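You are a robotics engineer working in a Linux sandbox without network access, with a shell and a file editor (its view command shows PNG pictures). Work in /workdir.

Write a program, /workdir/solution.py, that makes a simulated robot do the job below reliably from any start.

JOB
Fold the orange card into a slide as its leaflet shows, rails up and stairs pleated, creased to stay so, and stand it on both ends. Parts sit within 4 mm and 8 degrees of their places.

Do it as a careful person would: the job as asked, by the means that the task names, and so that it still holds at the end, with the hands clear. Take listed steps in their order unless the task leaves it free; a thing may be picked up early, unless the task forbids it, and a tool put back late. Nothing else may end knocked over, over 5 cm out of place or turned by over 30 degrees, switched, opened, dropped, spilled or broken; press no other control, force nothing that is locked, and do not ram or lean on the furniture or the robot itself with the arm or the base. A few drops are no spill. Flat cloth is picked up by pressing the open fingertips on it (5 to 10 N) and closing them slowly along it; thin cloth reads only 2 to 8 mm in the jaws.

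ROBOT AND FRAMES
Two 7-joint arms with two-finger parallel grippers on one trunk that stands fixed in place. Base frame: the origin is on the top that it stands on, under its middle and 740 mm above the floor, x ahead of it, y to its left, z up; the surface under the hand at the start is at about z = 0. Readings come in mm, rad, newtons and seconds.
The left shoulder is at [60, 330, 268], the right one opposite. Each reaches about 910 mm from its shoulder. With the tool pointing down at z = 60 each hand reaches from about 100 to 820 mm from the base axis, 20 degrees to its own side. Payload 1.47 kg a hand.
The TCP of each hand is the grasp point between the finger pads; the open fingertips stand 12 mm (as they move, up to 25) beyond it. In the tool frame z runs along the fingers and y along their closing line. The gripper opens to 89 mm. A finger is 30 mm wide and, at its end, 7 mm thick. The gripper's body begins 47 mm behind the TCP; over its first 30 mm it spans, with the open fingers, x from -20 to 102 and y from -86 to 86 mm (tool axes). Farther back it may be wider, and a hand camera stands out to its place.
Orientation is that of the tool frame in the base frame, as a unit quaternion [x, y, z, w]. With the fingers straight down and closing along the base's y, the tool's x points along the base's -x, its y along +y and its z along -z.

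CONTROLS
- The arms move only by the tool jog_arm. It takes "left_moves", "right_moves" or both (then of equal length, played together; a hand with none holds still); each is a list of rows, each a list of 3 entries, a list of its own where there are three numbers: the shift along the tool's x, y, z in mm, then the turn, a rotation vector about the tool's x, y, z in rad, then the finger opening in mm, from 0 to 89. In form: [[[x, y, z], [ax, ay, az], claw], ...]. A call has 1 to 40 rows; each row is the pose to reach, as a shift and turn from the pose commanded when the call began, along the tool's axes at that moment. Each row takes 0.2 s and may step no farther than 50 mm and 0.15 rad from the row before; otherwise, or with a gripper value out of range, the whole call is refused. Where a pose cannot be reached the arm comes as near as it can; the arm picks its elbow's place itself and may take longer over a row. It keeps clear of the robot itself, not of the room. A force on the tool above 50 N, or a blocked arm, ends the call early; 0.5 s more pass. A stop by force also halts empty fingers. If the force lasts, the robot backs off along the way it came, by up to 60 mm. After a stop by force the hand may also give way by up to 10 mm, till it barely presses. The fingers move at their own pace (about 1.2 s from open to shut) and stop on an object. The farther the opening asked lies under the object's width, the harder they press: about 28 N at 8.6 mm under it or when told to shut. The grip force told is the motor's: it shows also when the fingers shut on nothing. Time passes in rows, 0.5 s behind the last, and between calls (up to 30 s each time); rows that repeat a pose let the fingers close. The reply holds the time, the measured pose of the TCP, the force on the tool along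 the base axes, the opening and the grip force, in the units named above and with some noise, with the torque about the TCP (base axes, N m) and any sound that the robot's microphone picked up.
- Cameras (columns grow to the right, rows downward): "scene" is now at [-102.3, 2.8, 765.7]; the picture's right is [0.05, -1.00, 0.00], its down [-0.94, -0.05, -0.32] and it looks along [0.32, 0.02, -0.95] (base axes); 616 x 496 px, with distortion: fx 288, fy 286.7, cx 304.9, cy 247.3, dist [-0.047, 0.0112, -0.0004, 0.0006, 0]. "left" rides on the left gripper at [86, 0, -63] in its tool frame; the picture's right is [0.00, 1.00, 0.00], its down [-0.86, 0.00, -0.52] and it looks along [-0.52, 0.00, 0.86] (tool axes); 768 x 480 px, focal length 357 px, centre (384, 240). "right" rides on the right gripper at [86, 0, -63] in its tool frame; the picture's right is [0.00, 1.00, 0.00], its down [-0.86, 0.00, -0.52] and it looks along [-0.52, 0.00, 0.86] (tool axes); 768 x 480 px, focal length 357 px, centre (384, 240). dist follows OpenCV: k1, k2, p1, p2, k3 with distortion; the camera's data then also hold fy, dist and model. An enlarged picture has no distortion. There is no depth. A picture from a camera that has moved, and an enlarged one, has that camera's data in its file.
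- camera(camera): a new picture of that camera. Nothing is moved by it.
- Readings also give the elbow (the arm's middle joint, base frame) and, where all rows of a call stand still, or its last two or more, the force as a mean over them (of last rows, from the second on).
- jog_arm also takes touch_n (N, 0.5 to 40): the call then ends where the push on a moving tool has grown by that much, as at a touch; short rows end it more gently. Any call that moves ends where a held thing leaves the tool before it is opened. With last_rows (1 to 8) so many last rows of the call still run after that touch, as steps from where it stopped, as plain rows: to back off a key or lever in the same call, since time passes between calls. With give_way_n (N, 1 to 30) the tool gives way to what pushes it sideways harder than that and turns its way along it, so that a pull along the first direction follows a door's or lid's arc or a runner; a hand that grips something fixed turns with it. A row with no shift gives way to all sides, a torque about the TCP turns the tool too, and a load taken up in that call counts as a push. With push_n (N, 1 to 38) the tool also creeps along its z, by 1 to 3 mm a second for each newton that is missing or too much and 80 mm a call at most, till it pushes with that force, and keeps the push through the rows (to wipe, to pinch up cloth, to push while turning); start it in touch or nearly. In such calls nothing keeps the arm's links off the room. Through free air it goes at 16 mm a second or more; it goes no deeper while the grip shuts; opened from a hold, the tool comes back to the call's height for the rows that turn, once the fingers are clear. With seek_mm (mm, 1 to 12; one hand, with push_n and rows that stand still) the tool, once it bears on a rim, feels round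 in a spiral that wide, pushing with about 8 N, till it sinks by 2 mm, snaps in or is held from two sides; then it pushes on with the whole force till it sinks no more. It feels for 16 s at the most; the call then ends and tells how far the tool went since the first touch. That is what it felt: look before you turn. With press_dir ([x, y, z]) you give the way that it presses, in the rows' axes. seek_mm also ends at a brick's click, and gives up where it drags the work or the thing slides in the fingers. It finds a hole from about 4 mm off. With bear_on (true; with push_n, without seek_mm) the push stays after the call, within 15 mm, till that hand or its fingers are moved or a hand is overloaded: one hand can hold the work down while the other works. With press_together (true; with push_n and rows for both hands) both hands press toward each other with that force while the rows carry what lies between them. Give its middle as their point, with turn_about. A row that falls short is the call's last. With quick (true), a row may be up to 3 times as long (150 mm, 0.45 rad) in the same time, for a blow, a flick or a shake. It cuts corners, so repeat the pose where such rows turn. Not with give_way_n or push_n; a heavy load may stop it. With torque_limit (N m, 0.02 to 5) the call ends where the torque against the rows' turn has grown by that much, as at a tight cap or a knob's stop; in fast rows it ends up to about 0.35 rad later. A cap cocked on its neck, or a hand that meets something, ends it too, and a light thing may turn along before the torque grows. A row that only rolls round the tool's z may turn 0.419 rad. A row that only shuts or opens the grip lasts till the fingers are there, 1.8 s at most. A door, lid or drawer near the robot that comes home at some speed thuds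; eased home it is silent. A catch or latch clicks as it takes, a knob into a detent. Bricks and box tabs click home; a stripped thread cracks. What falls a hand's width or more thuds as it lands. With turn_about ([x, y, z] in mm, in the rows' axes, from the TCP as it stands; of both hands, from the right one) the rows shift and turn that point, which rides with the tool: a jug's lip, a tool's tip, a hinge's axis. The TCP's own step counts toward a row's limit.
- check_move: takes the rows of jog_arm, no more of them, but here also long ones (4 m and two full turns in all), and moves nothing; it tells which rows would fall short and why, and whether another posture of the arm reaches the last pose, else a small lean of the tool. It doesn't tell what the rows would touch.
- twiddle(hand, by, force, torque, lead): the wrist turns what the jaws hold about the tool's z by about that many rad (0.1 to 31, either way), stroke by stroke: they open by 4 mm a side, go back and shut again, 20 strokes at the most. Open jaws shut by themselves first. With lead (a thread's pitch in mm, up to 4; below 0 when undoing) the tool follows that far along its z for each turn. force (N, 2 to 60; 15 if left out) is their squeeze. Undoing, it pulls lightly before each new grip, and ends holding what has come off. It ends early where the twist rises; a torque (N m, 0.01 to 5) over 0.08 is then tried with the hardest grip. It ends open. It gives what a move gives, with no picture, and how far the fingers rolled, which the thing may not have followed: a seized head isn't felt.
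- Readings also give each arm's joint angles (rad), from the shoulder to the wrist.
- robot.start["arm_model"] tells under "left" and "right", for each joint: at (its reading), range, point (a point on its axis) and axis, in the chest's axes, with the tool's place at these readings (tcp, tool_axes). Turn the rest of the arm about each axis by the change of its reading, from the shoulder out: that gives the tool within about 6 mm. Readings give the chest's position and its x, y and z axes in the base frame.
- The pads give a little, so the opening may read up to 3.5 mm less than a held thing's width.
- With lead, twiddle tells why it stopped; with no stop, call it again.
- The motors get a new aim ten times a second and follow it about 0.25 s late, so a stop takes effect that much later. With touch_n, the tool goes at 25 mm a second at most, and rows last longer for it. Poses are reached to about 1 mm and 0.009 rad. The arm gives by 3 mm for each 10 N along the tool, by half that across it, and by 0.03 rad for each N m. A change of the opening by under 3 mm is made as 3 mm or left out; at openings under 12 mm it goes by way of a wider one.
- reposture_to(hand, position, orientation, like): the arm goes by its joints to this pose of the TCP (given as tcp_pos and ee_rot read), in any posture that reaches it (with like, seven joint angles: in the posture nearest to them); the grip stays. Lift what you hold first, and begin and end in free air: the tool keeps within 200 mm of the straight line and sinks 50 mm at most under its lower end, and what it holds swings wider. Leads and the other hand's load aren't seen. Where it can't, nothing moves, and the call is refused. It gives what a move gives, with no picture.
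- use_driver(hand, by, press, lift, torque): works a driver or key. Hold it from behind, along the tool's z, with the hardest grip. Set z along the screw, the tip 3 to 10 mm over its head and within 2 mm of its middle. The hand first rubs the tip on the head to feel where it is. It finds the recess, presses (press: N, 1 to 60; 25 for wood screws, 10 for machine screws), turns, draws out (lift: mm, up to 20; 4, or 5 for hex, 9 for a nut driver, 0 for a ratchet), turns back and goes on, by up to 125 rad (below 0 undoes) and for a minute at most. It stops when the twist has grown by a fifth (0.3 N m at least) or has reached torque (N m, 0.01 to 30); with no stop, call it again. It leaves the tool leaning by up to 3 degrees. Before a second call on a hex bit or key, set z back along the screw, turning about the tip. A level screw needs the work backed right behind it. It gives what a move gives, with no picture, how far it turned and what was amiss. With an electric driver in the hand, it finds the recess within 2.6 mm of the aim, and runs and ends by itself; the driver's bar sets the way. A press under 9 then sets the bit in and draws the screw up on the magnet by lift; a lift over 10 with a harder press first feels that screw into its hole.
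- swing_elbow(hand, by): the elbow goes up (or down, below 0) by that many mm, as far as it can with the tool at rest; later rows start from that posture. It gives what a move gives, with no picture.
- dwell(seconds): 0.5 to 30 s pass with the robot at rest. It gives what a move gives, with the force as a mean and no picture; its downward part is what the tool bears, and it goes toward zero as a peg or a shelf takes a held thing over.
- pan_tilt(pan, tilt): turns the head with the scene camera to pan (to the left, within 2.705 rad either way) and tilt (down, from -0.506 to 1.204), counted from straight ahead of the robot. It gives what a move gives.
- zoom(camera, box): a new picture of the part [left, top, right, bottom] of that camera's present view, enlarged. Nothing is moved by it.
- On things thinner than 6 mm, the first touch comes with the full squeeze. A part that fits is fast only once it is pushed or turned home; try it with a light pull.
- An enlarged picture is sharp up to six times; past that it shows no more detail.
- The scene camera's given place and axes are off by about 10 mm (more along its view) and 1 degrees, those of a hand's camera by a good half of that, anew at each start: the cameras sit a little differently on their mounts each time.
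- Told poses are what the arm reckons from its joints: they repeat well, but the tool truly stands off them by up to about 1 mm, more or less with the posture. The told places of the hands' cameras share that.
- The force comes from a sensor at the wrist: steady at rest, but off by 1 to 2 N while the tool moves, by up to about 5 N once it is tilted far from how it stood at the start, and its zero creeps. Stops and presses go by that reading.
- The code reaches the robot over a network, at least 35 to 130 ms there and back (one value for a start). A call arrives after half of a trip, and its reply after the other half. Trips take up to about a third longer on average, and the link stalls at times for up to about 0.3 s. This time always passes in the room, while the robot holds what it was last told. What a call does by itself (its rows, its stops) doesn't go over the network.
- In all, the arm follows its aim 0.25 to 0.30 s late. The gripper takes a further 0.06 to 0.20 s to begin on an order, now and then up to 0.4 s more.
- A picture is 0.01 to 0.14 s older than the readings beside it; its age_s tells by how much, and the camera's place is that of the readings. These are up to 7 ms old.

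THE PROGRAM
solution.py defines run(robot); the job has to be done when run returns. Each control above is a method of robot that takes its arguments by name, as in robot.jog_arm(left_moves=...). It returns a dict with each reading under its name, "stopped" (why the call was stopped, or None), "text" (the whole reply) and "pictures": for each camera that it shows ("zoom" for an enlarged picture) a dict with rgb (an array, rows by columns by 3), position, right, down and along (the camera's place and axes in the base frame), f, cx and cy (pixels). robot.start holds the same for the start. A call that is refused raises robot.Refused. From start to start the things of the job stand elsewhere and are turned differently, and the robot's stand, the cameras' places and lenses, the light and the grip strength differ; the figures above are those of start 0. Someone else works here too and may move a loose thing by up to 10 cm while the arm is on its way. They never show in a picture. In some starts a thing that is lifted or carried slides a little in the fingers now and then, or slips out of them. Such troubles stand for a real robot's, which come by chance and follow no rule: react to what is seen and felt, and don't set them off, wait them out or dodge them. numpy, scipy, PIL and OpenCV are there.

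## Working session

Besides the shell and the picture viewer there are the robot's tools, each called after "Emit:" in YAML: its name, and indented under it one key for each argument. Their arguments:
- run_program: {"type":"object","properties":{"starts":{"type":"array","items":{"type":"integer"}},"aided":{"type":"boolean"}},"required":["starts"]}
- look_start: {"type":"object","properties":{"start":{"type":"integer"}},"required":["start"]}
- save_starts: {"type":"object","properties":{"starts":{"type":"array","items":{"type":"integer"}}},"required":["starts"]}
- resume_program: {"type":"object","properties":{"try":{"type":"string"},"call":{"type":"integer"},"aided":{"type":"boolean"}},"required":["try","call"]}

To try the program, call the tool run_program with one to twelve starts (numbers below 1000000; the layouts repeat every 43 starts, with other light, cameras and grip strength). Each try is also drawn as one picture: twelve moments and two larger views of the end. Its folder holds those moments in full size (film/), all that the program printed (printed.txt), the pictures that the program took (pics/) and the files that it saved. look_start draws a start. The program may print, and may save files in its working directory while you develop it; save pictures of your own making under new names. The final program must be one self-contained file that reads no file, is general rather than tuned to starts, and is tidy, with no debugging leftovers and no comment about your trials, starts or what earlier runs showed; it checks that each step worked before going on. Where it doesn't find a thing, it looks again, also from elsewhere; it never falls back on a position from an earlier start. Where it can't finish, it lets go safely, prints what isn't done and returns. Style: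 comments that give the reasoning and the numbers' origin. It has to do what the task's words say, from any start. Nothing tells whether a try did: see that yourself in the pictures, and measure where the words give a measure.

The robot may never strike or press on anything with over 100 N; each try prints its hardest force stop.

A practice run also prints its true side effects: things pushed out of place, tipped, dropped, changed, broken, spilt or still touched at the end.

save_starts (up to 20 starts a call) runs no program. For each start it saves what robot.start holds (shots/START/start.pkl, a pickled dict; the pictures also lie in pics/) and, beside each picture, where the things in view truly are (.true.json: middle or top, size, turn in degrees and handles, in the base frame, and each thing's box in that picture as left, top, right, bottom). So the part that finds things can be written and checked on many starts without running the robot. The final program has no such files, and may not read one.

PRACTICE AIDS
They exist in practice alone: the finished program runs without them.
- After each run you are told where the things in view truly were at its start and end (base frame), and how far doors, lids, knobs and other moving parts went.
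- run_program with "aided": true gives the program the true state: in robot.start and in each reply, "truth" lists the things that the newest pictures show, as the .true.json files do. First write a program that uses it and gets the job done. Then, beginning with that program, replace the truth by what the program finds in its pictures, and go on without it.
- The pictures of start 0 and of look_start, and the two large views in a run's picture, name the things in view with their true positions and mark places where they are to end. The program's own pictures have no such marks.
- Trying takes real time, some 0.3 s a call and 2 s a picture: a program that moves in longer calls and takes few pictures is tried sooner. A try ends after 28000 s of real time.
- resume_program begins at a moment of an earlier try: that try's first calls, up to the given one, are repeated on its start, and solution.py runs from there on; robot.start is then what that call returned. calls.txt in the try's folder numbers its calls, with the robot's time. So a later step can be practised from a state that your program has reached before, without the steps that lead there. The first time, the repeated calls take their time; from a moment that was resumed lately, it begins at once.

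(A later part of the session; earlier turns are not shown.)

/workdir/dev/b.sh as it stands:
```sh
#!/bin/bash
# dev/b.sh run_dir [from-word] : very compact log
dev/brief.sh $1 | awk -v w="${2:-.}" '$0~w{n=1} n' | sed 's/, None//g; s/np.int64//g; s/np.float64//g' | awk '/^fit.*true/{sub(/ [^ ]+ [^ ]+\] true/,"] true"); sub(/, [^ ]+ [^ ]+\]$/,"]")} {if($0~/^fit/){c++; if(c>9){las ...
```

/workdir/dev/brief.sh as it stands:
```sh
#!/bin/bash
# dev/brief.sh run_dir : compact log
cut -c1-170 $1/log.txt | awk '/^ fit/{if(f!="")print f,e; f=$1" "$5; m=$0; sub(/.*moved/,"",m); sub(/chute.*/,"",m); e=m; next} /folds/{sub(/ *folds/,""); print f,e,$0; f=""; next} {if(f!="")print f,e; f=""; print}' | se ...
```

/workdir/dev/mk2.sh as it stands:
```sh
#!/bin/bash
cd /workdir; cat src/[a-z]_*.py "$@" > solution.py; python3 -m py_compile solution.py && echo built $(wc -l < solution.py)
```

Emit:
run_program:
  starts: [133,159,138,148,154,198,144,147,151,153,157,152]
  aided: true

```text
start 133: the program ran to its end; ended at 729 s after 363 calls; force stops 0; side effects: none; picture: runs/085_start133/film.png
truly, at the start (base frame, mm): orange card slide middle [221.0, 336.0, 1.0], turned 11.0 degrees; slide leaflet middle [274.0, -44.0, 133.0], turned -133.0 degrees
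truly, at the end (base frame, mm): orange card slide middle [374.0, 358.0, 48.0], turned 28.0 degrees; orange card slide platform middle [450.0, 398.0, 91.0], turned to -47.6 degrees (shut -42.0, open 0.0); orange card slide top riser middle [468.0, 408.0, 73.0], turned to -83.1 degrees (shut -94.0, open 0.0); orange card slide upper tread middle [479.0, 414.0, 58.0], turned to 88.7 degrees (shut 94.0, open 0.0); orange card slide middle riser middle [492.0, 421.0, 42.0], turned to -83.4 degrees (shut -94.0, open 0.0); orange card slide lower tread middle [504.0, 427.0, 28.0], turned to 87.6 degrees (shut 94.0, open 0.0); orange card slide far rail middle [359.0, 377.0, 56.0], turned to 87.9 degrees (shut 92.0, open 0.0); orange card slide bottom riser middle [518.0, 435.0, 14.0], turned to -83.4 degrees (shut -94.0, open 0.0); orange card slide near rail middle [382.0, 334.0, 56.0], turned to 88.6 degrees (shut 92.0, open 0.0)
truly, parts that move: orange card slide middle riser turns from -94 (shut) to 0 (open) degrees: -0 at the start, -140 to 1.1 on the way, -83.4 at the end; orange card slide lower tread turns from 94 (shut) to 0 (open) degrees: -0 at the start, -4 to 148.3 on the way, 87.6 at the end; orange card slide upper tread turns from 94 (shut) to 0 (open) degrees: -0 at the start, -9 to 153.3 on the way, 88.7 at the end; orange card slide bottom riser turns from -94 (shut) to 0 (open) degrees: -0 at the start, -140 to 0.6 on the way, -83.4 at the end; orange card slide top riser turns from -94 (shut) to 0 (open) degrees: -0 at the start, -140 to -0 on the way, -83.1 at the end; orange card slide platform turns from -42 (shut) to 0 (open) degrees: -0 at the start, -86.5 to -0 on the way, -47.6 at the end; orange card slide near rail turns from 92 (shut) to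 0 (open) degrees: 0 at the start, 0 to 148.7 on the way, 88.6 at the end; orange card slide far rail turns from 92 (shut) to 0 (open) degrees: 0 at the start, 0 to 147.5 on the way, 87.9 at the end

start 159: the simulator could not run this start; take another

start 138: the program ran to its end; ended at 718 s after 367 calls; force stops 0; side effects: none; picture: runs/085_start138/film.png
truly, at the start (base frame, mm): orange card slide middle [100.0, -115.0, 1.0], turned 73.0 degrees; orange card slide top riser middle [141.0, 17.0, 1.0], turned to -0.0 degrees (shut -94.0, open 0.0); orange card slide upper tread middle [150.0, 44.0, 1.0], turned to -0.0 degrees (shut 94.0, open 0.0); orange card slide platform middle [131.0, -17.0, 1.0], turned to -0.0 degrees (shut -42.0, open 0.0); orange card slide middle riser middle [158.0, 70.0, 1.0], turned to -0.0 degrees (shut -94.0, open 0.0); orange card slide near rail middle [131.0, -124.0, 1.0], turned to 0.0 degrees (shut 92.0, open 0.0); orange card slide lower tread middle [166.0, 97.0, 1.0], turned to -0.0 degrees (shut 94.0, open 0.0); orange card slide bottom riser middle [175.0, 124.0, 1.0], turned to -0.0 degrees (shut -94.0, open 0.0); orange card slide far rail middle [69.0, -104.0, 1.0], turned to 0.0 degrees (shut 92.0, open 0.0)
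truly, at the end (base frame, mm): orange card slide middle [145.0, -4.0, 48.0], turned 91.0 degrees
truly, parts that move: orange card slide top riser turns from -94 (shut) to 0 (open) degrees: -0 at the start, -140 to 0.2 on the way, -82.4 at the end; orange card slide upper tread turns from 94 (shut) to 0 (open) degrees: -0 at the start, -3.3 to 155.1 on the way, 89.4 at the end; orange card slide platform turns from -42 (shut) to 0 (open) degrees: -0 at the start, -85.9 to 0.2 on the way, -47.6 at the end; orange card slide middle riser turns from -94 (shut) to 0 (open) degrees: -0 at the start, -140 to 0.3 on the way, -82.8 at the end; orange card slide near rail turns from 92 (shut) to 0 (open) degrees: 0 at the start, -0.1 to 146.7 on the way, 87.4 at the end; orange card slide lower tread turns from 94 (shut) to 0 (open) degrees: -0 at the start, -0.4 to 149.7 on the way, 88.2 at the end; orange card slide bottom riser turns from -94 (shut) to 0 (open) degrees: -0 at the start, -140 to 0.8 on the way, -83.4 at the end; orange card slide far rail turns from 92 (shut) to 0 (open) degrees: 0 at the start, -0.1 to 147.9 on the way, 88.1 at the end
Trouble: the card is not as it should be in the hand.

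start 148: the program ran to its end; ended at 720 s after 367 calls; force stops 0; side effects: none; picture: runs/085_start148/film.png
truly, at the start (base frame, mm): orange card slide middle [54.0, -143.0, 1.0], turned 70.0 degrees; orange card slide bottom riser middle [141.0, 91.0, 1.0], turned to -0.0 degrees (shut -94.0, open 0.0); orange card slide lower tread middle [131.0, 65.0, 1.0], turned to -0.0 degrees (shut 94.0, open 0.0); orange card slide middle riser middle [121.0, 39.0, 1.0], turned to -0.0 degrees (shut -94.0, open 0.0); orange card slide upper tread middle [111.0, 13.0, 1.0], turned to -0.0 degrees (shut 94.0, open 0.0)
truly, at the end (base frame, mm): orange card slide middle [-114.0, -329.0, 48.0], turned -103.0 degrees
truly, parts that move: orange card slide bottom riser turns from -94 (shut) to 0 (open) degrees: -0 at the start, -140 to 1.7 on the way, -83.4 at the end; orange card slide lower tread turns from 94 (shut) to 0 (open) degrees: -0 at the start, -0.2 to 148.6 on the way, 87.4 at the end; orange card slide middle riser turns from -94 (shut) to 0 (open) degrees: -0 at the start, -140 to 2.8 on the way, -83 at the end; orange card slide upper tread turns from 94 (shut) to 0 (open) degrees: -0 at the start, -4 to 155.5 on the way, 89.4 at the end; orange card slide far rail turns from 92 (shut) to 0 (open) degrees: 0 at the start, -0.2 to 153.3 on the way, 91.4 at the end; orange card slide near rail turns from 92 (shut) to 0 (open) degrees: 0 at the start, -0.4 to 149.8 on the way, 89.3 at the end; orange card slide platform turns from -42 (shut) to 0 (open) degrees: -0 at the start, -86.1 to -0 on the way, -46.8 at the end; orange card slide top riser turns from -94 (shut) to 0 (open) degrees: -0 at the start, -140 to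 -0 on the way, -82.7 at the end

start 154: the program ran to its end; ended at 815 s after 401 calls; force stops 0; side effects: none; picture: runs/085_start154/film.png
truly, at the start (base frame, mm): orange card slide middle [100.0, -81.0, 1.0], turned 94.0 degrees
truly, at the end (base frame, mm): orange card slide middle [-290.0, -396.0, 49.0], turned -178.0 degrees
truly, parts that move: orange card slide near rail turns from 92 (shut) to 0 (open) degrees: 0 at the start, 0 to 146.5 on the way, 87.3 at the end; orange card slide far rail turns from 92 (shut) to 0 (open) degrees: 0 at the start, -1.5 to 149.5 on the way, 89.1 at the end; orange card slide lower tread turns from 94 (shut) to 0 (open) degrees: -0 at the start, -0.2 to 149.5 on the way, 87.9 at the end; orange card slide bottom riser turns from -94 (shut) to 0 (open) degrees: -0 at the start, -140 to 0.5 on the way, -83.4 at the end; orange card slide middle riser turns from -94 (shut) to 0 (open) degrees: -0 at the start, -140 to 1 on the way, -83.1 at the end; orange card slide upper tread turns from 94 (shut) to 0 (open) degrees: -0 at the start, -2.8 to 152.5 on the way, 87.3 at the end; orange card slide top riser turns from -94 (shut) to 0 (open) degrees: -0 at the start, -140 to 0.1 on the way, -82.8 at the end; orange card slide platform turns from -42 (shut) to 0 (open) degrees: -0 at the start, -85.7 to -0 on the way, -47.7 at the end

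start 198: the program ran to its end; ended at 788 s after 371 calls; force stops 0; side effects: none; picture: runs/085_start198/film.png
truly, at the start (base frame, mm): orange card slide middle [141.0, 19.0, 1.0], turned -116.0 degrees; orange card slide far rail middle [170.0, 4.0, 1.0], turned to 0.0 degrees (shut 92.0, open 0.0); orange card slide platform middle [97.0, -73.0, 1.0], turned to -0.0 degrees (shut -42.0, open 0.0); orange card slide top riser middle [81.0, -106.0, 1.0], turned to -0.0 degrees (shut -94.0, open 0.0); orange card slide near rail middle [111.0, 32.0, 1.0], turned to 0.0 degrees (shut 92.0, open 0.0)
truly, at the end (base frame, mm): orange card slide middle [127.0, -127.0, 48.0], turned -64.0 degrees
truly, parts that move: orange card slide far rail turns from 92 (shut) to 0 (open) degrees: 0 at the start, -0.8 to 145 on the way, 86.3 at the end; orange card slide platform turns from -42 (shut) to 0 (open) degrees: -0 at the start, -86.6 to 0.3 on the way, -47.4 at the end; orange card slide top riser turns from -94 (shut) to 0 (open) degrees: -0 at the start, -140 to -0 on the way, -83.2 at the end; orange card slide near rail turns from 92 (shut) to 0 (open) degrees: 0 at the start, 0 to 144.2 on the way, 85.9 at the end; orange card slide lower tread turns from 94 (shut) to 0 (open) degrees: -0 at the start, -0.2 to 149.4 on the way, 88.3 at the end; orange card slide bottom riser turns from -94 (shut) to 0 (open) degrees: -0 at the start, -140 to 0.2 on the way, -83.4 at the end; orange card slide middle riser turns from -94 (shut) to 0 (open) degrees: -0 at the start, -140 to 0.3 on the way, -83.4 at the end; orange card slide upper tread turns from 94 (shut) to 0 (open) degrees: -0 at the start, -3.7 to 151.5 on the way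, 87.5 at the end

start 144: the program ran to its end; ended at 893 s after 485 calls; force stops 0; side effects: none; picture: runs/085_start144/film.png
truly, at the start (base frame, mm): orange card slide middle [110.0, 168.0, 1.0], turned 59.0 degrees; orange card slide bottom riser middle [239.0, 383.0, 1.0], turned to -0.0 degrees (shut -94.0, open 0.0); orange card slide lower tread middle [224.0, 359.0, 1.0], turned to -0.0 degrees (shut 94.0, open 0.0); orange card slide middle riser middle [210.0, 335.0, 1.0], turned to -0.0 degrees (shut -94.0, open 0.0); slide leaflet middle [441.0, 122.0, 133.0], turned -79.0 degrees; orange card slide upper tread middle [195.0, 311.0, 1.0], turned to -0.0 degrees (shut 94.0, open 0.0); orange card slide top riser middle [181.0, 287.0, 1.0], turned to -0.0 degrees (shut -94.0, open 0.0); orange card slide platform middle [163.0, 256.0, 1.0], turned to -0.0 degrees (shut -42.0, open 0.0); orange card slide near rail middle [139.0, 152.0, 1.0], turned to 0.0 degrees (shut 92.0, open 0.0); orange card slide far rail middle [83.0, 186.0, 1.0], turned to 0.0 degrees (shut 92.0, open 0.0)
truly, at the end (base frame, mm): orange card slide middle [83.0, 166.0, 48.0], turned 20.0 degrees; water chute middle [438.0, -567.0, 48.0], turned -90.0 degrees; beaded lane line middle [375.0, -575.0, 23.0], turned -90.0 degrees; wooden parts holder middle [410.0, -575.0, 44.0], turned -90.0 degrees; slide tower middle [275.0, -580.0, 41.0], turned -90.0 degrees
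truly, parts that move: orange card slide bottom riser turns from -94 (shut) to 0 (open) degrees: -0 at the start, -140 to 0.7 on the way, -83.4 at the end; orange card slide lower tread turns from 94 (shut) to 0 (open) degrees: -0 at the start, -0.2 to 149.6 on the way, 87.9 at the end; orange card slide middle riser turns from -94 (shut) to 0 (open) degrees: -0 at the start, -140 to 2.2 on the way, -83.1 at the end; orange card slide upper tread turns from 94 (shut) to 0 (open) degrees: -0 at the start, -3.6 to 153 on the way, 87.6 at the end; orange card slide top riser turns from -94 (shut) to 0 (open) degrees: -0 at the start, -140 to -0 on the way, -82.8 at the end; orange card slide platform turns from -42 (shut) to 0 (open) degrees: -0 at the start, -86.5 to 0.9 on the way, -47.7 at the end; orange card slide near rail turns from 92 (shut) to 0 (open) degrees: 0 at the start, 0 to 147.7 on the way, 88 at the end; orange card slide far rail turns from 92 (shut) to 0 (open) degrees: 0 at the start, -0.1 to 146.6 on the way, 87.3 at the end

start 147: the program ran to its end; ended at 753 s after 368 calls; force stops 0; side effects: none; picture: runs/085_start147/film.png
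truly, at the start (base frame, mm): orange card slide middle [104.0, 106.0, 1.0], turned 71.0 degrees; slide leaflet middle [411.0, 73.0, 133.0], turned -106.0 degrees; orange card slide bottom riser middle [183.0, 343.0, 1.0], turned to -0.0 degrees (shut -94.0, open 0.0); orange card slide near rail middle [135.0, 97.0, 1.0], turned to 0.0 degrees (shut 92.0, open 0.0); orange card slide lower tread middle [174.0, 316.0, 1.0], turned to -0.0 degrees (shut 94.0, open 0.0); orange card slide middle riser middle [166.0, 290.0, 1.0], turned to -0.0 degrees (shut -94.0, open 0.0); orange card slide platform middle [136.0, 203.0, 1.0], turned to -0.0 degrees (shut -42.0, open 0.0); orange card slide upper tread middle [157.0, 263.0, 1.0], turned to -0.0 degrees (shut 94.0, open 0.0); orange card slide top riser middle [148.0, 237.0, 1.0], turned to -0.0 degrees (shut -94.0, open 0.0); orange card slide far rail middle [73.0, 117.0, 1.0], turned to 0.0 degrees (shut 92.0, open 0.0)
truly, at the end (base frame, mm): orange card slide middle [172.0, 491.0, 49.0], turned -76.0 degrees; water chute middle [438.0, -567.0, 48.0], turned -90.0 degrees; beaded lane line middle [375.0, -575.0, 23.0], turned -90.0 degrees; wooden parts holder middle [410.0, -575.0, 44.0], turned -90.0 degrees; slide tower middle [275.0, -580.0, 41.0], turned -90.0 degrees
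truly, parts that move: orange card slide bottom riser turns from -94 (shut) to 0 (open) degrees: -0 at the start, -140 to 0.6 on the way, -83.4 at the end; orange card slide near rail turns from 92 (shut) to 0 (open) degrees: 0 at the start, -0.1 to 146.7 on the way, 87.5 at the end; orange card slide lower tread turns from 94 (shut) to 0 (open) degrees: -0 at the start, -0.2 to 148.6 on the way, 87.7 at the end; orange card slide middle riser turns from -94 (shut) to 0 (open) degrees: -0 at the start, -140 to 1.5 on the way, -83.1 at the end; orange card slide platform turns from -42 (shut) to 0 (open) degrees: -0 at the start, -86.1 to 0.2 on the way, -48.2 at the end; orange card slide upper tread turns from 94 (shut) to 0 (open) degrees: -0 at the start, -3.3 to 153.6 on the way, 88.2 at the end; orange card slide top riser turns from -94 (shut) to 0 (open) degrees: -0 at the start, -140 to -0 on the way, -82.9 at the end; orange card slide far rail turns from 92 (shut) to 0 (open) degrees: 0 at the start, 0 to 145.1 on the way, 85.4 at the end

start 151: the program ran to its end; ended at 671 s after 335 calls; force stops 0; side effects: none; picture: runs/085_start151/film.png
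truly, at the start (base frame, mm): orange card slide middle [142.0, -32.0, 1.0], turned -89.0 degrees; slide leaflet middle [469.0, -205.0, 133.0], turned -97.0 degrees; orange card slide bottom riser middle [146.0, -282.0, 1.0], turned to -0.0 degrees (shut -94.0, open 0.0); orange card slide lower tread middle [146.0, -254.0, 1.0], turned to -0.0 degrees (shut 94.0, open 0.0); orange card slide far rail middle [174.0, -33.0, 1.0], turned to 0.0 degrees (shut 92.0, open 0.0); orange card slide middle riser middle [145.0, -226.0, 1.0], turned to -0.0 degrees (shut -94.0, open 0.0); orange card slide upper tread middle [145.0, -198.0, 1.0], turned to -0.0 degrees (shut 94.0, open 0.0); orange card slide top riser middle [144.0, -170.0, 1.0], turned to -0.0 degrees (shut -94.0, open 0.0); orange card slide near rail middle [110.0, -34.0, 1.0], turned to 0.0 degrees (shut 92.0, open 0.0); orange card slide platform middle [144.0, -134.0, 1.0], turned to -0.0 degrees (shut -42.0, open 0.0)
truly, at the end (base frame, mm): orange card slide middle [126.0, 94.0, 48.0], turned -51.0 degrees; water chute middle [438.0, -767.0, 48.0], turned -90.0 degrees
truly, parts that move: orange card slide bottom riser turns from -94 (shut) to 0 (open) degrees: -0 at the start, -140 to 1.4 on the way, -83.4 at the end; orange card slide lower tread turns from 94 (shut) to 0 (open) degrees: -0 at the start, -0.1 to 148.7 on the way, 87.5 at the end; orange card slide far rail turns from 92 (shut) to 0 (open) degrees: 0 at the start, -0.9 to 146.8 on the way, 87.4 at the end; orange card slide middle riser turns from -94 (shut) to 0 (open) degrees: -0 at the start, -140 to 0.4 on the way, -82.8 at the end; orange card slide upper tread turns from 94 (shut) to 0 (open) degrees: -0 at the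 start, -3.9 to 154 on the way, 88 at the end; orange card slide top riser turns from -94 (shut) to 0 (open) degrees: -0 at the start, -140 to -0 on the way, -82.1 at the end; orange card slide near rail turns from 92 (shut) to 0 (open) degrees: 0 at the start, 0 to 146.7 on the way, 87.4 at the end; orange card slide platform turns from -42 (shut) to 0 (open) degrees: -0 at the start, -86 to -0 on the way, -47.3 at the end

start 153: the program ran to its end; ended at 953 s after 446 calls; force stops 0; side effects: none; picture: runs/085_start153/film.png
truly, at the start (base frame, mm): orange card slide middle [125.0, -4.0, 1.0], turned -87.0 degrees; slide leaflet middle [357.0, -43.0, 133.0], turned -71.0 degrees; orange card slide bottom riser middle [140.0, -254.0, 1.0], turned to -0.0 degrees (shut -94.0, open 0.0); orange card slide lower tread middle [138.0, -226.0, 1.0], turned to -0.0 degrees (shut 94.0, open 0.0); orange card slide middle riser middle [136.0, -198.0, 1.0], turned to -0.0 degrees (shut -94.0, open 0.0); orange card slide upper tread middle [135.0, -170.0, 1.0], turned to -0.0 degrees (shut 94.0, open 0.0); orange card slide top riser middle [133.0, -142.0, 1.0], turned to -0.0 degrees (shut -94.0, open 0.0); orange card slide platform middle [131.0, -106.0, 1.0], turned to -0.0 degrees (shut -42.0, open 0.0); orange card slide far rail middle [157.0, -3.0, 1.0], turned to 0.0 degrees (shut 92.0, open 0.0)
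truly, at the end (base frame, mm): orange card slide middle [274.0, 400.0, 47.0], turned -80.0 degrees; water chute middle [438.0, -667.0, 48.0], turned -90.0 degrees; orange card slide far rail middle [297.0, 408.0, 55.0], turned to 86.7 degrees (shut 92.0, open 0.0); beaded lane line middle [375.0, -675.0, 23.0], turned -90.0 degrees; wooden parts holder middle [410.0, -675.0, 44.0], turned -90.0 degrees; orange card slide platform middle [290.0, 314.0, 89.0], turned to -47.5 degrees (shut -42.0, open 0.0)
truly, parts that move: orange card slide bottom riser turns from -94 (shut) to 0 (open) degrees: -0 at the start, -140 to 0.8 on the way, -83.5 at the end; orange card slide lower tread turns from 94 (shut) to 0 (open) degrees: -0 at the start, -0.2 to 154 on the way, 91.1 at the end; orange card slide middle riser turns from -94 (shut) to 0 (open) degrees: -0 at the start, -140 to 2.6 on the way, -82.4 at the end; orange card slide upper tread turns from 94 (shut) to 0 (open) degrees: -0 at the start, -2.9 to 155 on the way, 88.9 at the end; orange card slide top riser turns from -94 (shut) to 0 (open) degrees: -0 at the start, -140 to 0.1 on the way, -81.9 at the end; orange card slide platform turns from -42 (shut) to 0 (open) degrees: -0 at the start, -86.8 to 0.7 on the way, -47.5 at the end; orange card slide far rail turns from 92 (shut) to 0 (open) degrees: 0 at the start, -1.8 to 145.5 on the way, 86.7 at the end; orange card slide near rail turns from 92 (shut) to 0 (open) degrees: 0 at the start, -0.8 to 146.7 on the way, 87.5 at the end

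start 157: the program ran to its end; ended at 756 s after 357 calls; force stops 0; side effects: none; picture: runs/085_start157/film.png
truly, at the start (base frame, mm): orange card slide middle [131.0, 55.0, 1.0], turned 81.0 degrees; slide leaflet middle [440.0, 43.0, 133.0], turned -78.0 degrees; orange card slide near rail middle [163.0, 50.0, 1.0], turned to 0.0 degrees (shut 92.0, open 0.0); orange card slide platform middle [147.0, 155.0, 1.0], turned to -0.0 degrees (shut -42.0, open 0.0); orange card slide bottom riser middle [170.0, 302.0, 1.0], turned to -0.0 degrees (shut -94.0, open 0.0); orange card slide top riser middle [153.0, 191.0, 1.0], turned to -0.0 degrees (shut -94.0, open 0.0); orange card slide upper tread middle [157.0, 219.0, 1.0], turned to -0.0 degrees (shut 94.0, open 0.0); orange card slide lower tread middle [166.0, 274.0, 1.0], turned to -0.0 degrees (shut 94.0, open 0.0); orange card slide far rail middle [99.0, 61.0, 1.0], turned to 0.0 degrees (shut 92.0, open 0.0)
truly, at the end (base frame, mm): orange card slide middle [59.0, -640.0, 47.0], turned -84.0 degrees; water chute middle [438.0, -667.0, 48.0], turned -90.0 degrees; beaded lane line middle [375.0, -675.0, 23.0], turned -90.0 degrees; wooden parts holder middle [410.0, -675.0, 44.0], turned -90.0 degrees
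truly, parts that move: orange card slide near rail turns from 92 (shut) to 0 (open) degrees: 0 at the start, -0.3 to 148.5 on the way, 88.6 at the end; orange card slide platform turns from -42 (shut) to 0 (open) degrees: -0 at the start, -85.6 to 0.5 on the way, -47.6 at the end; orange card slide bottom riser turns from -94 (shut) to 0 (open) degrees: -0 at the start, -140 to 0.3 on the way, -83.4 at the end; orange card slide top riser turns from -94 (shut) to 0 (open) degrees: -0 at the start, -140 to -0 on the way, -82 at the end; orange card slide upper tread turns from 94 (shut) to 0 (open) degrees: -0 at the start, -3.7 to 153 on the way, 87.9 at the end; orange card slide lower tread turns from 94 (shut) to 0 (open) degrees: -0 at the start, -0.3 to 155.1 on the way, 91.8 at the end; orange card slide far rail turns from 92 (shut) to 0 (open) degrees: 0 at the start, -1.4 to 150.2 on the way, 89.5 at the end; orange card slide middle riser turns from -94 (shut) to 0 (open) degrees: -0 at the start, -140 to 0.5 on the way, -82.5 at the end

start 152: the program ran to its end; ended at 702 s after 347 calls; force stops 0; side effects: none; picture: runs/085_start152/film.png
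truly, at the start (base frame, mm): orange card slide middle [133.0, -26.0, 1.0], turned 47.0 degrees; slide leaflet middle [453.0, -186.0, 133.0], turned -71.0 degrees; orange card slide lower tread middle [284.0, 136.0, 1.0], turned to -0.0 degrees (shut 94.0, open 0.0); orange card slide bottom riser middle [304.0, 157.0, 1.0], turned to -0.0 degrees (shut -94.0, open 0.0); orange card slide middle riser middle [265.0, 116.0, 1.0], turned to -0.0 degrees (shut -94.0, open 0.0); orange card slide upper tread middle [246.0, 95.0, 1.0], turned to -0.0 degrees (shut 94.0, open 0.0); orange card slide top riser middle [227.0, 75.0, 1.0], turned to -0.0 degrees (shut -94.0, open 0.0); orange card slide platform middle [202.0, 48.0, 1.0], turned to -0.0 degrees (shut -42.0, open 0.0); orange card slide near rail middle [157.0, -47.0, 1.0], turned to 0.0 degrees (shut 92.0, open 0.0); orange card slide far rail middle [110.0, -3.0, 1.0], turned to 0.0 degrees (shut 92.0, open 0.0)
truly, at the end (base frame, mm): orange card slide middle [51.0, -596.0, 48.0], turned -99.0 degrees; water chute middle [438.0, -767.0, 48.0], turned -90.0 degrees
truly, parts that move: orange card slide lower tread turns from 94 (shut) to 0 (open) degrees: -0 at the start, -0.5 to 148.9 on the way, 87.7 at the end; orange card slide bottom riser turns from -94 (shut) to 0 (open) degrees: -0 at the start, -140 to 0.6 on the way, -83.4 at the end; orange card slide middle riser turns from -94 (shut) to 0 (open) degrees: -0 at the start, -140 to 0.1 on the way, -83.2 at the end; orange card slide upper tread turns from 94 (shut) to 0 (open) degrees: -0 at the start, -3.3 to 151.9 on the way, 87.8 at the end; orange card slide top riser turns from -94 (shut) to 0 (open) degrees: -0 at the start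, -140 to -0 on the way, -82.9 at the end; orange card slide platform turns from -42 (shut) to 0 (open) degrees: -0 at the start, -85.7 to 0.2 on the way, -47.6 at the end; orange card slide near rail turns from 92 (shut) to 0 (open) degrees: 0 at the start, 0 to 145.4 on the way, 86.6 at the end; orange card slide far rail turns from 92 (shut) to 0 (open) degrees: 0 at the start, -1.1 to 151.5 on the way, 90.3 at the end
```

```bash
cd /workdir; ls runs | tail -14; head -c 300 solution.py; grep -c dbg solution.py; dev/b.sh runs/085_start138 | head -90
```

```text
082_start90
083_start90
084_start90
085_start133
085_start138
085_start144
085_start147
085_start148
085_start151
085_start152
085_start153
085_start154
085_start157
085_start198
"""Fold the orange card into a slide and stand it on the table.

The flat card cannot be pinched off the table, so one hand shoves it until the chute's foot juts over the
table's open edge, where the first hand takes it by its faces. It is folded in the air, in the leaflet's
order: the second hand r0
> survey [] t0 call 0
> locate [] t11 call 8
fit1 0.96 [-4.4 11.1 0. ] [-0. 0. 0.2] 
fit2 0.96 [ 4. -6. 0.] [-0. 0. -0.1] 
fit3 0.96 [8.6 4.3 0. ] [-0. 0. -0.2] 
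fit4 0.96 [0. 0.2 0. ] [-0. -0. 0.] 
> study ['left'] t33 call 23
fit5 0.98 [0.2 0.3 0. ] [-0. 0. -0.] 
fit6 0.97 [0.1 0.2 0. ] [-0. 0. -0.] 
fit7 0.99 [ 3.3 -0.5 -0. ] [ 0. -0. 0.3] 
> study ['right'] t72 call 50
fit8 0.98 [ 0.1 -0. 0. ] [-0. 0. 0.] 
fit9 0.98 [0.2 0. 0. ] [-0. 0. 0.] 
fit10 0.99 [-0.9 -0.8 -0.1] [ 0. -0.1 0. ] 
 plan cpu 1
 stroke right -1 245 n 15 from [ 76.9 -190.5] 73 to [ 327.6 -168. ] 129 over 29
> shove [] t114 call 80
fit11 1.00 [-0.3 -0.4 0. ] [ 0. -0. 0.] 
fit12 1.00 [-0.4 -0.1 0. ] [-0. -0. 0.] 
fit13 1.00 [-4.2 0.5 -0. ] [-0. 0. -0.4] 
> take ['right', -1] t152 call 99
fit14 0.99 [ 0.8 0.4 -0. ] [ 0. -0. -0.] 
> __init__  t170 call 111
fit15 0.63 [3.5 0.3 2.3] [0.7 1.4 5. ] 
fit16 0.63 [3.5 0.3 2.4] [0.8 1.4 5. ] 
Trouble: the card is not as it should be in the hand.
> back_off [] t207 call 135
> __init__  t209 call 137
fit17 0.74 [2.5 2.4 0.8] [0.2 0.1 5.3] 
fit18 0.74 [2.5 2.5 0.8] [0.2 0. 5.3] 
> start_rail [-1] t244 call 162
fit19 0.94 [ 0.4 -2.7 -0.1] [-0.5 -0. 4.4] 
> crease_rail [-1] t283 call 178
fit20 0.94 [ 0.8 -0.4 0.4] [-0.4 0.1 0.3] [-0. 0.1 0.2 0.2 0.2 0.] true [-0.1, 0.2, 0.4, 0.3, 0.2, 0.0]
fit21 0.92 [-0.7 0.9 -0.1] [ 0.5 -0. -0. ] [-0.3 0.3 0.5 0.5 0.3 0.] true [-0.1, 0.2, 0.4, 0.3, 0.2, 0.0]
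> start_rail [1] t325 call 194
fit22 0.96 [-0. 0.8 -0.5] [-0.6 -0.1 -0. ] [-0.3 0.3 0.5 0.5 0.2 0.] true [-0.1, 0.2, 0.4, 0.3, 0.2, 0.0]
> crease_rail [1] t364 call 210
fit23 0.97 [ 0.3 0.2 -0.5] [-0.4 -0.2 -0. ] [-0.3 0.3 0.5 0.4 0.2 0.] true [-0.1, 0.2, 0.4, 0.3, 0.2, 0.0]
fit24 0.96 [ 0. -0.1 0.3] [0.4 0.1 0. ] [-0.3 0.3 0.6 0.4 0.2 -0.1] true [-0.2, 0.2, 0.4, 0.3, 0.2, 0.0]
> bend_platform [] t406 call 226
fit25 0.96 [ 0. -0.1 -0.1] [-0.4 0.1 0.2] [-0.3 0.3 0.6 0.4 0.2 -0.1] true [-0.2, 0.2, 0.4, 0.3, 0.2, 0.0]
> __init__  t442 call 237
fit26 0.99 [-3. 1.4 -0.5] [ 0.1 0. -0.9] [-53.4 0.2 -0.2 0.4 0.4 -0.1] true [-53.0, -0.0, 0.4, 0.3, 0.2, 0.0]
> hand_over [182.0] t467 call 256
fit27 0.97 [ 0.9 -0.1 -0.5] [-0.1 -0.2 0.4] [-52.7 -0.1 0.6 0.2 0.4 -0.1] true [-53.0, -0.0, 0.4, 0.3, 0.2, 0.0]
> hand_over [177.0] t475 call 263
fit28 1.00 [ 0.3 -0.2 -0.4] [-0. -0.1 0.1] [-52.9 -0.5 0.7 0.2 0.4 -0.1] true [-53.0, -0.0, 0.4, 0.3, 0.2, 0.0]
> pleat [(1)] t483 call 270
fit29 0.99 [0.8 0.7 0. ] [ 0. 0.1 -0.3] [-50.7 -84.2 0.1 0.5 0.3 -0.1] true [-50.9, -84.1, 0.2, 0.3, 0.2, 0.0]
> pleat [(2)] t513 call 280
fit30 0.98 [-0.3 0. 0.3] [-0.1 0.1 -0.1] [-50.9 -81.5 84.3 -0. 0.2 -0.1] true [-50.9, -82.7, 85.9, -0.4, 0.2, 0.0]
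> pleat [(2), (6.195833899684828)] t544 call 290
fit31 0.89 [-0.3 2.2 -0.2] [-0.9 -0. -0.7] [-50.8 -81.7 87.8 0.3 1. -0.] true [-50.9, -81.5, 88.6, -0.3, 0.2, 0.0]
> pleat [(3)] t571 call 300
fit32 0.99 [ 0.1 -1.1 0.4] [0.7 0.1 0.3] [-51. -81.5 88. -83.4 0.1 0.1] true [-50.9, -82.1, 89.0, -83.9, -0.1, 0.0]
> pleat [(4)] t602 call 310
fit33 0.95 [-0.1 1.1 -0.6] [-0. -0.2 -0.1] [-50.8 -85.7 87.5 -83.5 88. 0.8] true [-50.9, -86.5, 89.7, -84.6, 88.2, -0.0]
> pleat [(5)] t636 call 321
fit34 1.00 [-0. -0.7 0.4] [0.3 0.2 0.1] [-51.1 -85.7 89. -83.2 86.7 -82.5] true [-50.9, -86.3, 89.9, -84.5, 88.4, -83.5]
> mend_platform [] t672 call 332
> hand_over [182.0, 29.0] t672 call 332
fit35 0.98 [ 0.3 -1.3 -1.3] [ 0.2 -0.4 0.3] [-50.3 -86.1 88. -82.6 87.3 -81.6] true [-50.9, -86.3, 89.9, -84.5, 88.4, -83.5]
> stand [True] t691 call 343
fit36 0.99 [ 0.8 -1.4 0.1] [-0.3 0. 0.3] [-50.7 -86. 88.2 -83. 87.4 -81.6] true [-50.9, -86.3, 89.9, -84.5, 88.4, -83.5]
fit37 0.91 [0.4 0.5 0.3] [-0.1 0.1 -0. ] [-50.6 -86.2 89.2 -83.2 87.4 -81.6] true [-50.9, -85.6, 89.4, -84.3, 88.2, -83.4]
fit38 0.91 [ 0.1 -0.6 -0. ] [-0.1 -0. 0. ] [-50.8 -85.9 89. -83.2 87.4 -81.6] true [-50.9, -85.5, 89.4, -84.2, 88.2, -83.4]
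fit39 0.94 [0. 0. 0.] [0. 0. 0.] [-48.4 -84.6 89. -83.1 87.4 -81.6] true [-48.5, -84.3, 89.4, -83.8, 88.2, -83.4]
fit40 0.94 [0. 0. 0.] [0. 0. 0.] [-48.4 -84.5 89. -83.1 87.4 -81.6] true [-48.5, -84.3, 89.4, -83.7, 88.2, -83.4]
fit41 0.95 [0. 0. 0.] [0. 0. 0.] [-48. -83.6 89. -82.6 87.4 -81.6] true [-48.0, -83.4, 89.4, -83.4, 88.2, -83.4]
fit42 0.94 [0. 0. 0.] [0. 0. 0.] [-47.6 -82.6 89. -82.6 87.4 -81.6] true [-47.6, -82.6, 89.4, -83.0, 88.2, -83.4]
fit43 0.81 [0.4 0. 0. ] [-0.2 0. 0.2] [-47.5 -82.5 88.8 -82.2 87.8 -81.6] true [-47.6, -82.4, 89.4, -82.8, 88.2, -83.4]
The slide stands on both ends.
END 718.3 [-47.5 -82.5 88.8 -82.2 87.8 -81.6 86.3 88.2]
```

```bash
cd /workdir && dev/mk2.sh && grep -n "^ fit1[4-9]\|^ fit20" runs/085_start138/log.txt | cut -c1-200; ls runs/085_start138/pics | sed -n 1,200p | grep png | tr '\n' ' '; cat dev/mont.py; for d in runs/085_*; do echo $d $(grep -c "^ fit" $d/log.txt) "low:" $(grep "^ fit" $d/log.txt | awk '$5<0.85{printf "%s(%s) ",$1,$5}') "|" $(grep -E "Trouble|refused|stopped" $d/log.txt | cut -c1-60 | sort | uniq -c | tr '\n' ';') "| pleats" $(grep "^> pleat" $d/log.txt | sed 's/np.int64//; s/np.float64//' | awk '{printf "%s",$3}' | tr -d '[(,)]') "hand_overs" $(grep -c "^> hand_over" $d/log.txt) "shoves" $(grep -c "^> shove" $d/log.txt); done
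```

```text
built 1888
22: fit14 t162 n1 match 0.99 moved [ 0.8  0.4 -0. ] [ 0. -0. -0.] chute err [ 1.5 -0.7  0.2] end err [ 1.  -0.1  1.2]
24: fit15 t207 n4 match 0.63 moved [3.5 0.3 2.3] [0.7 1.4 5. ] chute err [1.8 1.1 0.6] end err [ 5.2 -2.6 -3.1]
25: fit16 t207 n4 match 0.63 moved [3.5 0.3 2.4] [0.8 1.4 5. ] chute err [1.9 1.1 0.7] end err [ 5.2 -2.5 -3. ]
29: fit17 t244 n4 match 0.74 moved [2.5 2.4 0.8] [0.2 0.1 5.3] chute err [ 3.  -1.   3.3] end err [16.4 -9.9 16.4]
30: fit18 t244 n4 match 0.74 moved [2.5 2.5 0.8] [0.2 0.  5.3] chute err [ 3.  -0.9  3.3] end err [16.3 -9.7 16.4]
32: fit19 t249 n1 match 0.94 moved [ 0.4 -2.7 -0.1] [-0.5 -0.   4.4] chute err [-0.4  1.1  0.3] end err [0.3 1.2 1.7]
34: fit20 t288 n1 match 0.94 moved [ 0.8 -0.4  0.4] [-0.4  0.1  0.3] chute err [0.4 1.6 1.2] end err [1.  0.5 0.4]
000_left.png 000_right.png 000_scene.png 005_scene.png 007_scene.png 009_scene.png 023_scene.png 025_scene.png 027_scene.png 028_scene.png 035_left.png 040_left.png 051_left.png 059_scene.png 060_scene.png 071_right.png 078_right.png 087_right.png 096_scene.png 106_right.png 108_right.png 119_right.png 128_scene.png 149_left.png 153_left.png 156_left.png 160_left.png 180_left.png 183_left.png 186_left.png 190_left.png 193_left.png 212_left.png 223_left.png 226_left.png 230_left.png 248_left.png 259_left.png 262_left.png 266_left.png 294_right.png 295_left.png 301_left.png 302_right.png 308_right.png 309_left.png 320_right.png 321_left.png 331_right.png 332_left.png 342_right.png 343_left.png 353_right.png 354_left.png 365_right.png 366_left.png 377_right.png 378_left.png 384_left.png 385_right.png 390_right.png 394_right.png 396_right.png 399_right.png 401_right.png 404_right.png 406_right.png 410_right.png import sys
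from PIL import Image
# usage: mont.py out cols width files...
out,cols,w=sys.argv[1],int(sys.argv[2]),int(sys.argv[3]); fs=sys.argv[4:]
ims=[Image.open(f).convert('RGB') for f in fs]; ims=[im.resize((w,int(im.height*w/im.width)),Image.LANCZOS) for im in ims]
h=max(im.height for im in ims); rows=(len(ims)+cols-1)//cols
W=Image.new('RGB',(w*cols,h*rows))
for k,im in enumerate(ims): W.paste(im,(w*(k%cols),h*(k//cols)))
W.save(out)
runs/085_start133 39 low: | | pleats 122345 hand_overs 3 shoves 1
runs/085_start138 43 low: fit15(0.63) fit16(0.63) fit17(0.74) fit18(0.74) fit43(0.81) | 1 Trouble: the card is not as it should be in the hand.; | pleats 122345 hand_overs 3 shoves 1
runs/085_start144 62 low: | | pleats 12345 hand_overs 4 shoves 9
runs/085_start147 40 low: | 8 refused reposture_to it found no way there; nothing moved; | pleats 12345 hand_overs 1 shoves 1
runs/085_start148 41 low: | 4 refused reposture_to it found no way there; nothing moved; | pleats 12345 hand_overs 1 shoves 2
runs/085_start151 39 low: | 2 refused reposture_to it found no way there; nothing moved; | pleats 12345 hand_overs 1 shoves 1
runs/085_start152 38 low: | | pleats 122345 hand_overs 3 shoves 1
runs/085_start153 51 low: fit15(0.75) fit16(0.75) | 1 refused reposture_to it found no way there; nothing moved; | pleats 123445 hand_overs 3 shoves 1
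runs/085_start154 41 low: | | pleats 122345 hand_overs 1 shoves 2
runs/085_start157 49 low: fit39(0.51) fit42(0.31) fit45(0.30) | | pleats 1223445 hand_overs 3 shoves 1
runs/085_start198 44 low: | | pleats 122345 hand_overs 1 shoves 2
```

```bash
cd /workdir && P=runs/085_start138/pics; python3 dev/mont.py /tmp/m.png 4 480 $P/149_left.png $P/153_left.png $P/156_left.png $P/160_left.png $P/180_left.png $P/183_left.png $P/186_left.png $P/190_left.png; dev/b.sh runs/085_start157 'pleat...4' ; dev/b.sh runs/085_start153 take | head -24;  dev/b.sh runs/085_start144 plan | head -60
```

```text
> take ['left', -1] t171 call 101
fit14 1.00 [ 0.7 0.5 -0. ] [ 0. 0. -0.3] 
> __init__  t204 call 120
 refused reposture_to it found no way there; nothing moved
fit15 0.75 [ 0.7 -2.6 0.8] [-0.7 0.3 4.9] 
fit16 0.75 [ 0.7 -2.7 0.8] [-0.7 0.3 4.9] 
> start_rail [1] t253 call 151
fit17 0.98 [0.7 5.1 0.1] [-0. -0.1 -6.2] 
> crease_rail [1] t294 call 167
fit18 0.99 [-0.4 0.6 0.3] [-0.7 0.1 -0.1] [-0.3 -0.1 -0. 0. 0.1 0.1 65.9 -0. ] true [-0.4, -0.1, -0.0, 0.0, 0.0, -0.0]
fit19 0.98 [ 0.3 -2.6 0. ] [ 0.6 0. -1.5] [-0.3 -0.1 -0.1 -0.1 -0.1 -0.1 80.4 -0. ] true [-0.4, -0.0, -0.0, 0.0, 0.0, -0.0]
fit20 0.99 [-0.2 2.4 0.1] [-0.5 -0.2 -0.6] [-0.3 -0.1 -0. -0.1 -0.1 -0.1 80.1 -0. ] true [-0.4, -0.1, -0.0, 0.0, 0.0, -0.0]
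> crease_rail [1] t360 call 195
fit21 0.99 [-0.2 -0.4 -0.2] [-0.6 -0.3 -0.1] [-0.1 0. 0.1 0. -0.1 -0.1 79.8 -0. ] true [0.6, -0.1, -0.1, 0.0, 0.0, -0.0]
fit22 0.98 [-0.1 -2.1 0.5] [0.4 0.4 0.6] [ 0.2 0.1 -0. -0. -0.1 -0.1 87.9 -0. ] true [0.2, -0.1, -0.1, 0.0, 0.0, 0.0]
> start_rail [-1] t404 call 211
fit23 0.98 [ 0.3 -1.1 -0.5] [-0.2 0. 0.2] [ 0.1 0.1 -0.1 -0.1 -0.1 -0.1] true [0.2, -0.1, -0.1, 0.0, 0.0, -0.0]
> crease_rail [-1] t443 call 227
fit24 0.95 [ 0.3 -0.6 -0.2] [-0.7 0.1 0. ] [ 0.1 0. -0.1 -0.1 -0.1 -0.1] true [0.1, -0.1, -0.1, -0.0, 0.0, -0.0]
fit25 0.99 [-0.4 1.2 0.5] [ 0.6 -0.1 -0.2] [ 0. -0.1 -0.1 -0.1 -0.1 -0.1] true [0.1, -0.1, -0.1, -0.0, 0.0, -0.0]
fit26 0.95 [ 0.3 -1.6 -0.5] [-0.5 -0. 0.2] [ 0.1 -0. -0.1 -0.1 -0.1 -0.1] true [0.1, -0.1, -0.1, -0.0, 0.0, -0.0]
> crease_rail [-1] t510 call 255
fit27 0.96 [0.1 0.5 0. ] [-0.6 0.2 -0.2] [-0.1 -0.1 -0.2 -0.1 -0.1 -0.1] true [-0.6, -0.1, -0.1, -0.0, -0.0, -0.0]
fit28 0.99 [-0.7 1.2 0.1] [ 0.5 -0.1 -0.3] [-0.5 -0.3 -0.2 -0.1 -0.1 -0.1 87.3 78. ] true [-0.6, -0.1, -0.1, -0.0, -0.0, -0.0]
 plan cpu 6
 stroke right -1 90 n 3 from [70.9 99.7] 59 to [86.3 90.8] 55 over -183
 stroke right -1 171 n 14 from [86.3 90.8] 55 to [-119.1 144.9] 7 over 24
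> shove [] t91 call 67
fit11 1.00 [-0.1 0.8 -0. ] [-0. -0. -0.1] 
fit12 1.00 [-0.1 0.2 -0. ] [-0. -0. 0.] 
fit13 1.00 [ 4. -4.6 0.1] [-0. 0. 4.1] 
 plan cpu 5
 stroke right 1 90 n 2 from [91.4 92.5] 60 to [86.1 95.9] 56 over -183
 stroke right 1 171 n 17 from [86.1 95.9] 56 to [-120.9 138.2] -0 over 28
> shove [] t132 call 89
fit14 1.00 [ 0.1 -1.3 0.1] [-0. 0. 0.] 
fit15 1.00 [ 0. -0.1 -0. ] [-0. 0. 0.] 
fit16 1.00 [-0.4 -3.8 -0. ] [-0. 0. 2.3] 
 plan cpu 6
 stroke right -1 90 n 2 from [88.9 94. ] 58 to [83.7 97.5] 54 over -181
 stroke right 1 171 n 15 from [83.7 97.5] 54 to [-124.3 137.4] 6 over 29
> shove [] t161 call 109
fit17 1.00 [-0.7 0.8 0.1] [-0. 0. 0.] 
fit18 1.00 [0.2 0.2 0. ] [-0. -0. 0.] 
fit19 1.00 [-0.8 -2. 0.1] [-0. 0. 1.7] 
 plan cpu 2
 stroke right -1 171 n 15 from [85.2 96.2] 56 to [-121. 114.] 8 over 26
> shove [] t191 call 128
fit20 1.00 [ 0.1 -0.3 -0. ] [-0. 0.1 -0. ] 
fit21 1.00 [-0.1 0.3 -0. ] [-0. 0. 0.] 
 text: right hand out of reach, approached as far as the arm can: row 1 (row 1: the arm would meet the robot's body; short by 4.0 mm and 0.0 rad)
 plan cpu 2
 stroke right 1 171 n 15 from [85.2 96.3] 56 to [-124. 137.7] 4 over 30
> shove [] t203 call 137
fit22 1.00 [-0.3 -1.3 -0.1] [-0. -0. -0.] 
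fit23 0.98 [-0.5 0.1 -0.1] [0. 0. 0.] 
 text: right hand out of reach, approached as far as the arm can: row 1 (row 1: the arm would meet the robot's body; short by 3.0 mm and 0.0 rad)
 plan cpu 6
 stroke right 1 50 n 2 from [85.8 95. ] 56 to [98.7 86.5] 60 over -195
 stroke right 1 171 n 15 from [98.7 86.5] 60 to [-125.7 143.6] 4 over 31
> shove [] t219 call 150
fit24 1.00 [0.2 0.3 0. ] [-0. 0. -0.] 
fit25 1.00 [ 0.4 -0. 0. ] [-0. 0. -0.] 
fit26 1.00 [-0.3 2.8 -0. ] [-0. 0. -0.5] 
 plan cpu 5
 stroke right 1 245 n 2 from [95.8 89.3] 59 to [110.8 81.1] 63 over -206
 stroke right 1 171 n 16 from [110.8 81.1] 63 to [-122.5 142.4] 3 over 28
> shove [] t242 call 165
fit27 0.99 [-0.2 -0.5 -0.1] [-0. 0.1 0. ] 
fit28 0.97 [ 0.6 0. -0.1] [-0. 0.1 -0. ] 
fit29 1.00 [-0.2 5. -0.1] [-0. 0.1 -1.3] 
 plan cpu 3
 stroke right -1 130 n 2 from [105.5 84.1] 62 to [108.2 83. ] 58 over -205
 stroke right -1 171 n 15 from [108.2 83. ] 58 to [-122.1 120.5] 10 over 26
> shove [] t270 call 183
fit30 1.00 [ 0.1 1. -0. ] [-0. 0.1 -0. ] 
fit31 1.00 [-0.1 0.4 -0. ] [-0. 0. 0.] 
fit32 1.00 [0.3 1.5 0. ] [-0. 0.1 0.3] 
 plan cpu 1
 stroke right 1 171 n 15 from [105.9 85.9] 58 to [-122. 134.9] 6 over 27
> shove [] t298 call 203
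fit33 0.98 [ 0.2 -1.1 -0.1] [-0. 0. -0.] 
fit34 1.00 [-0.6 0.1 -0. ] [-0. 0. 0.] 
fit35 0.98 [ 0.1 12.3 -0.1] [-0. -0.2 -3.3] 
```

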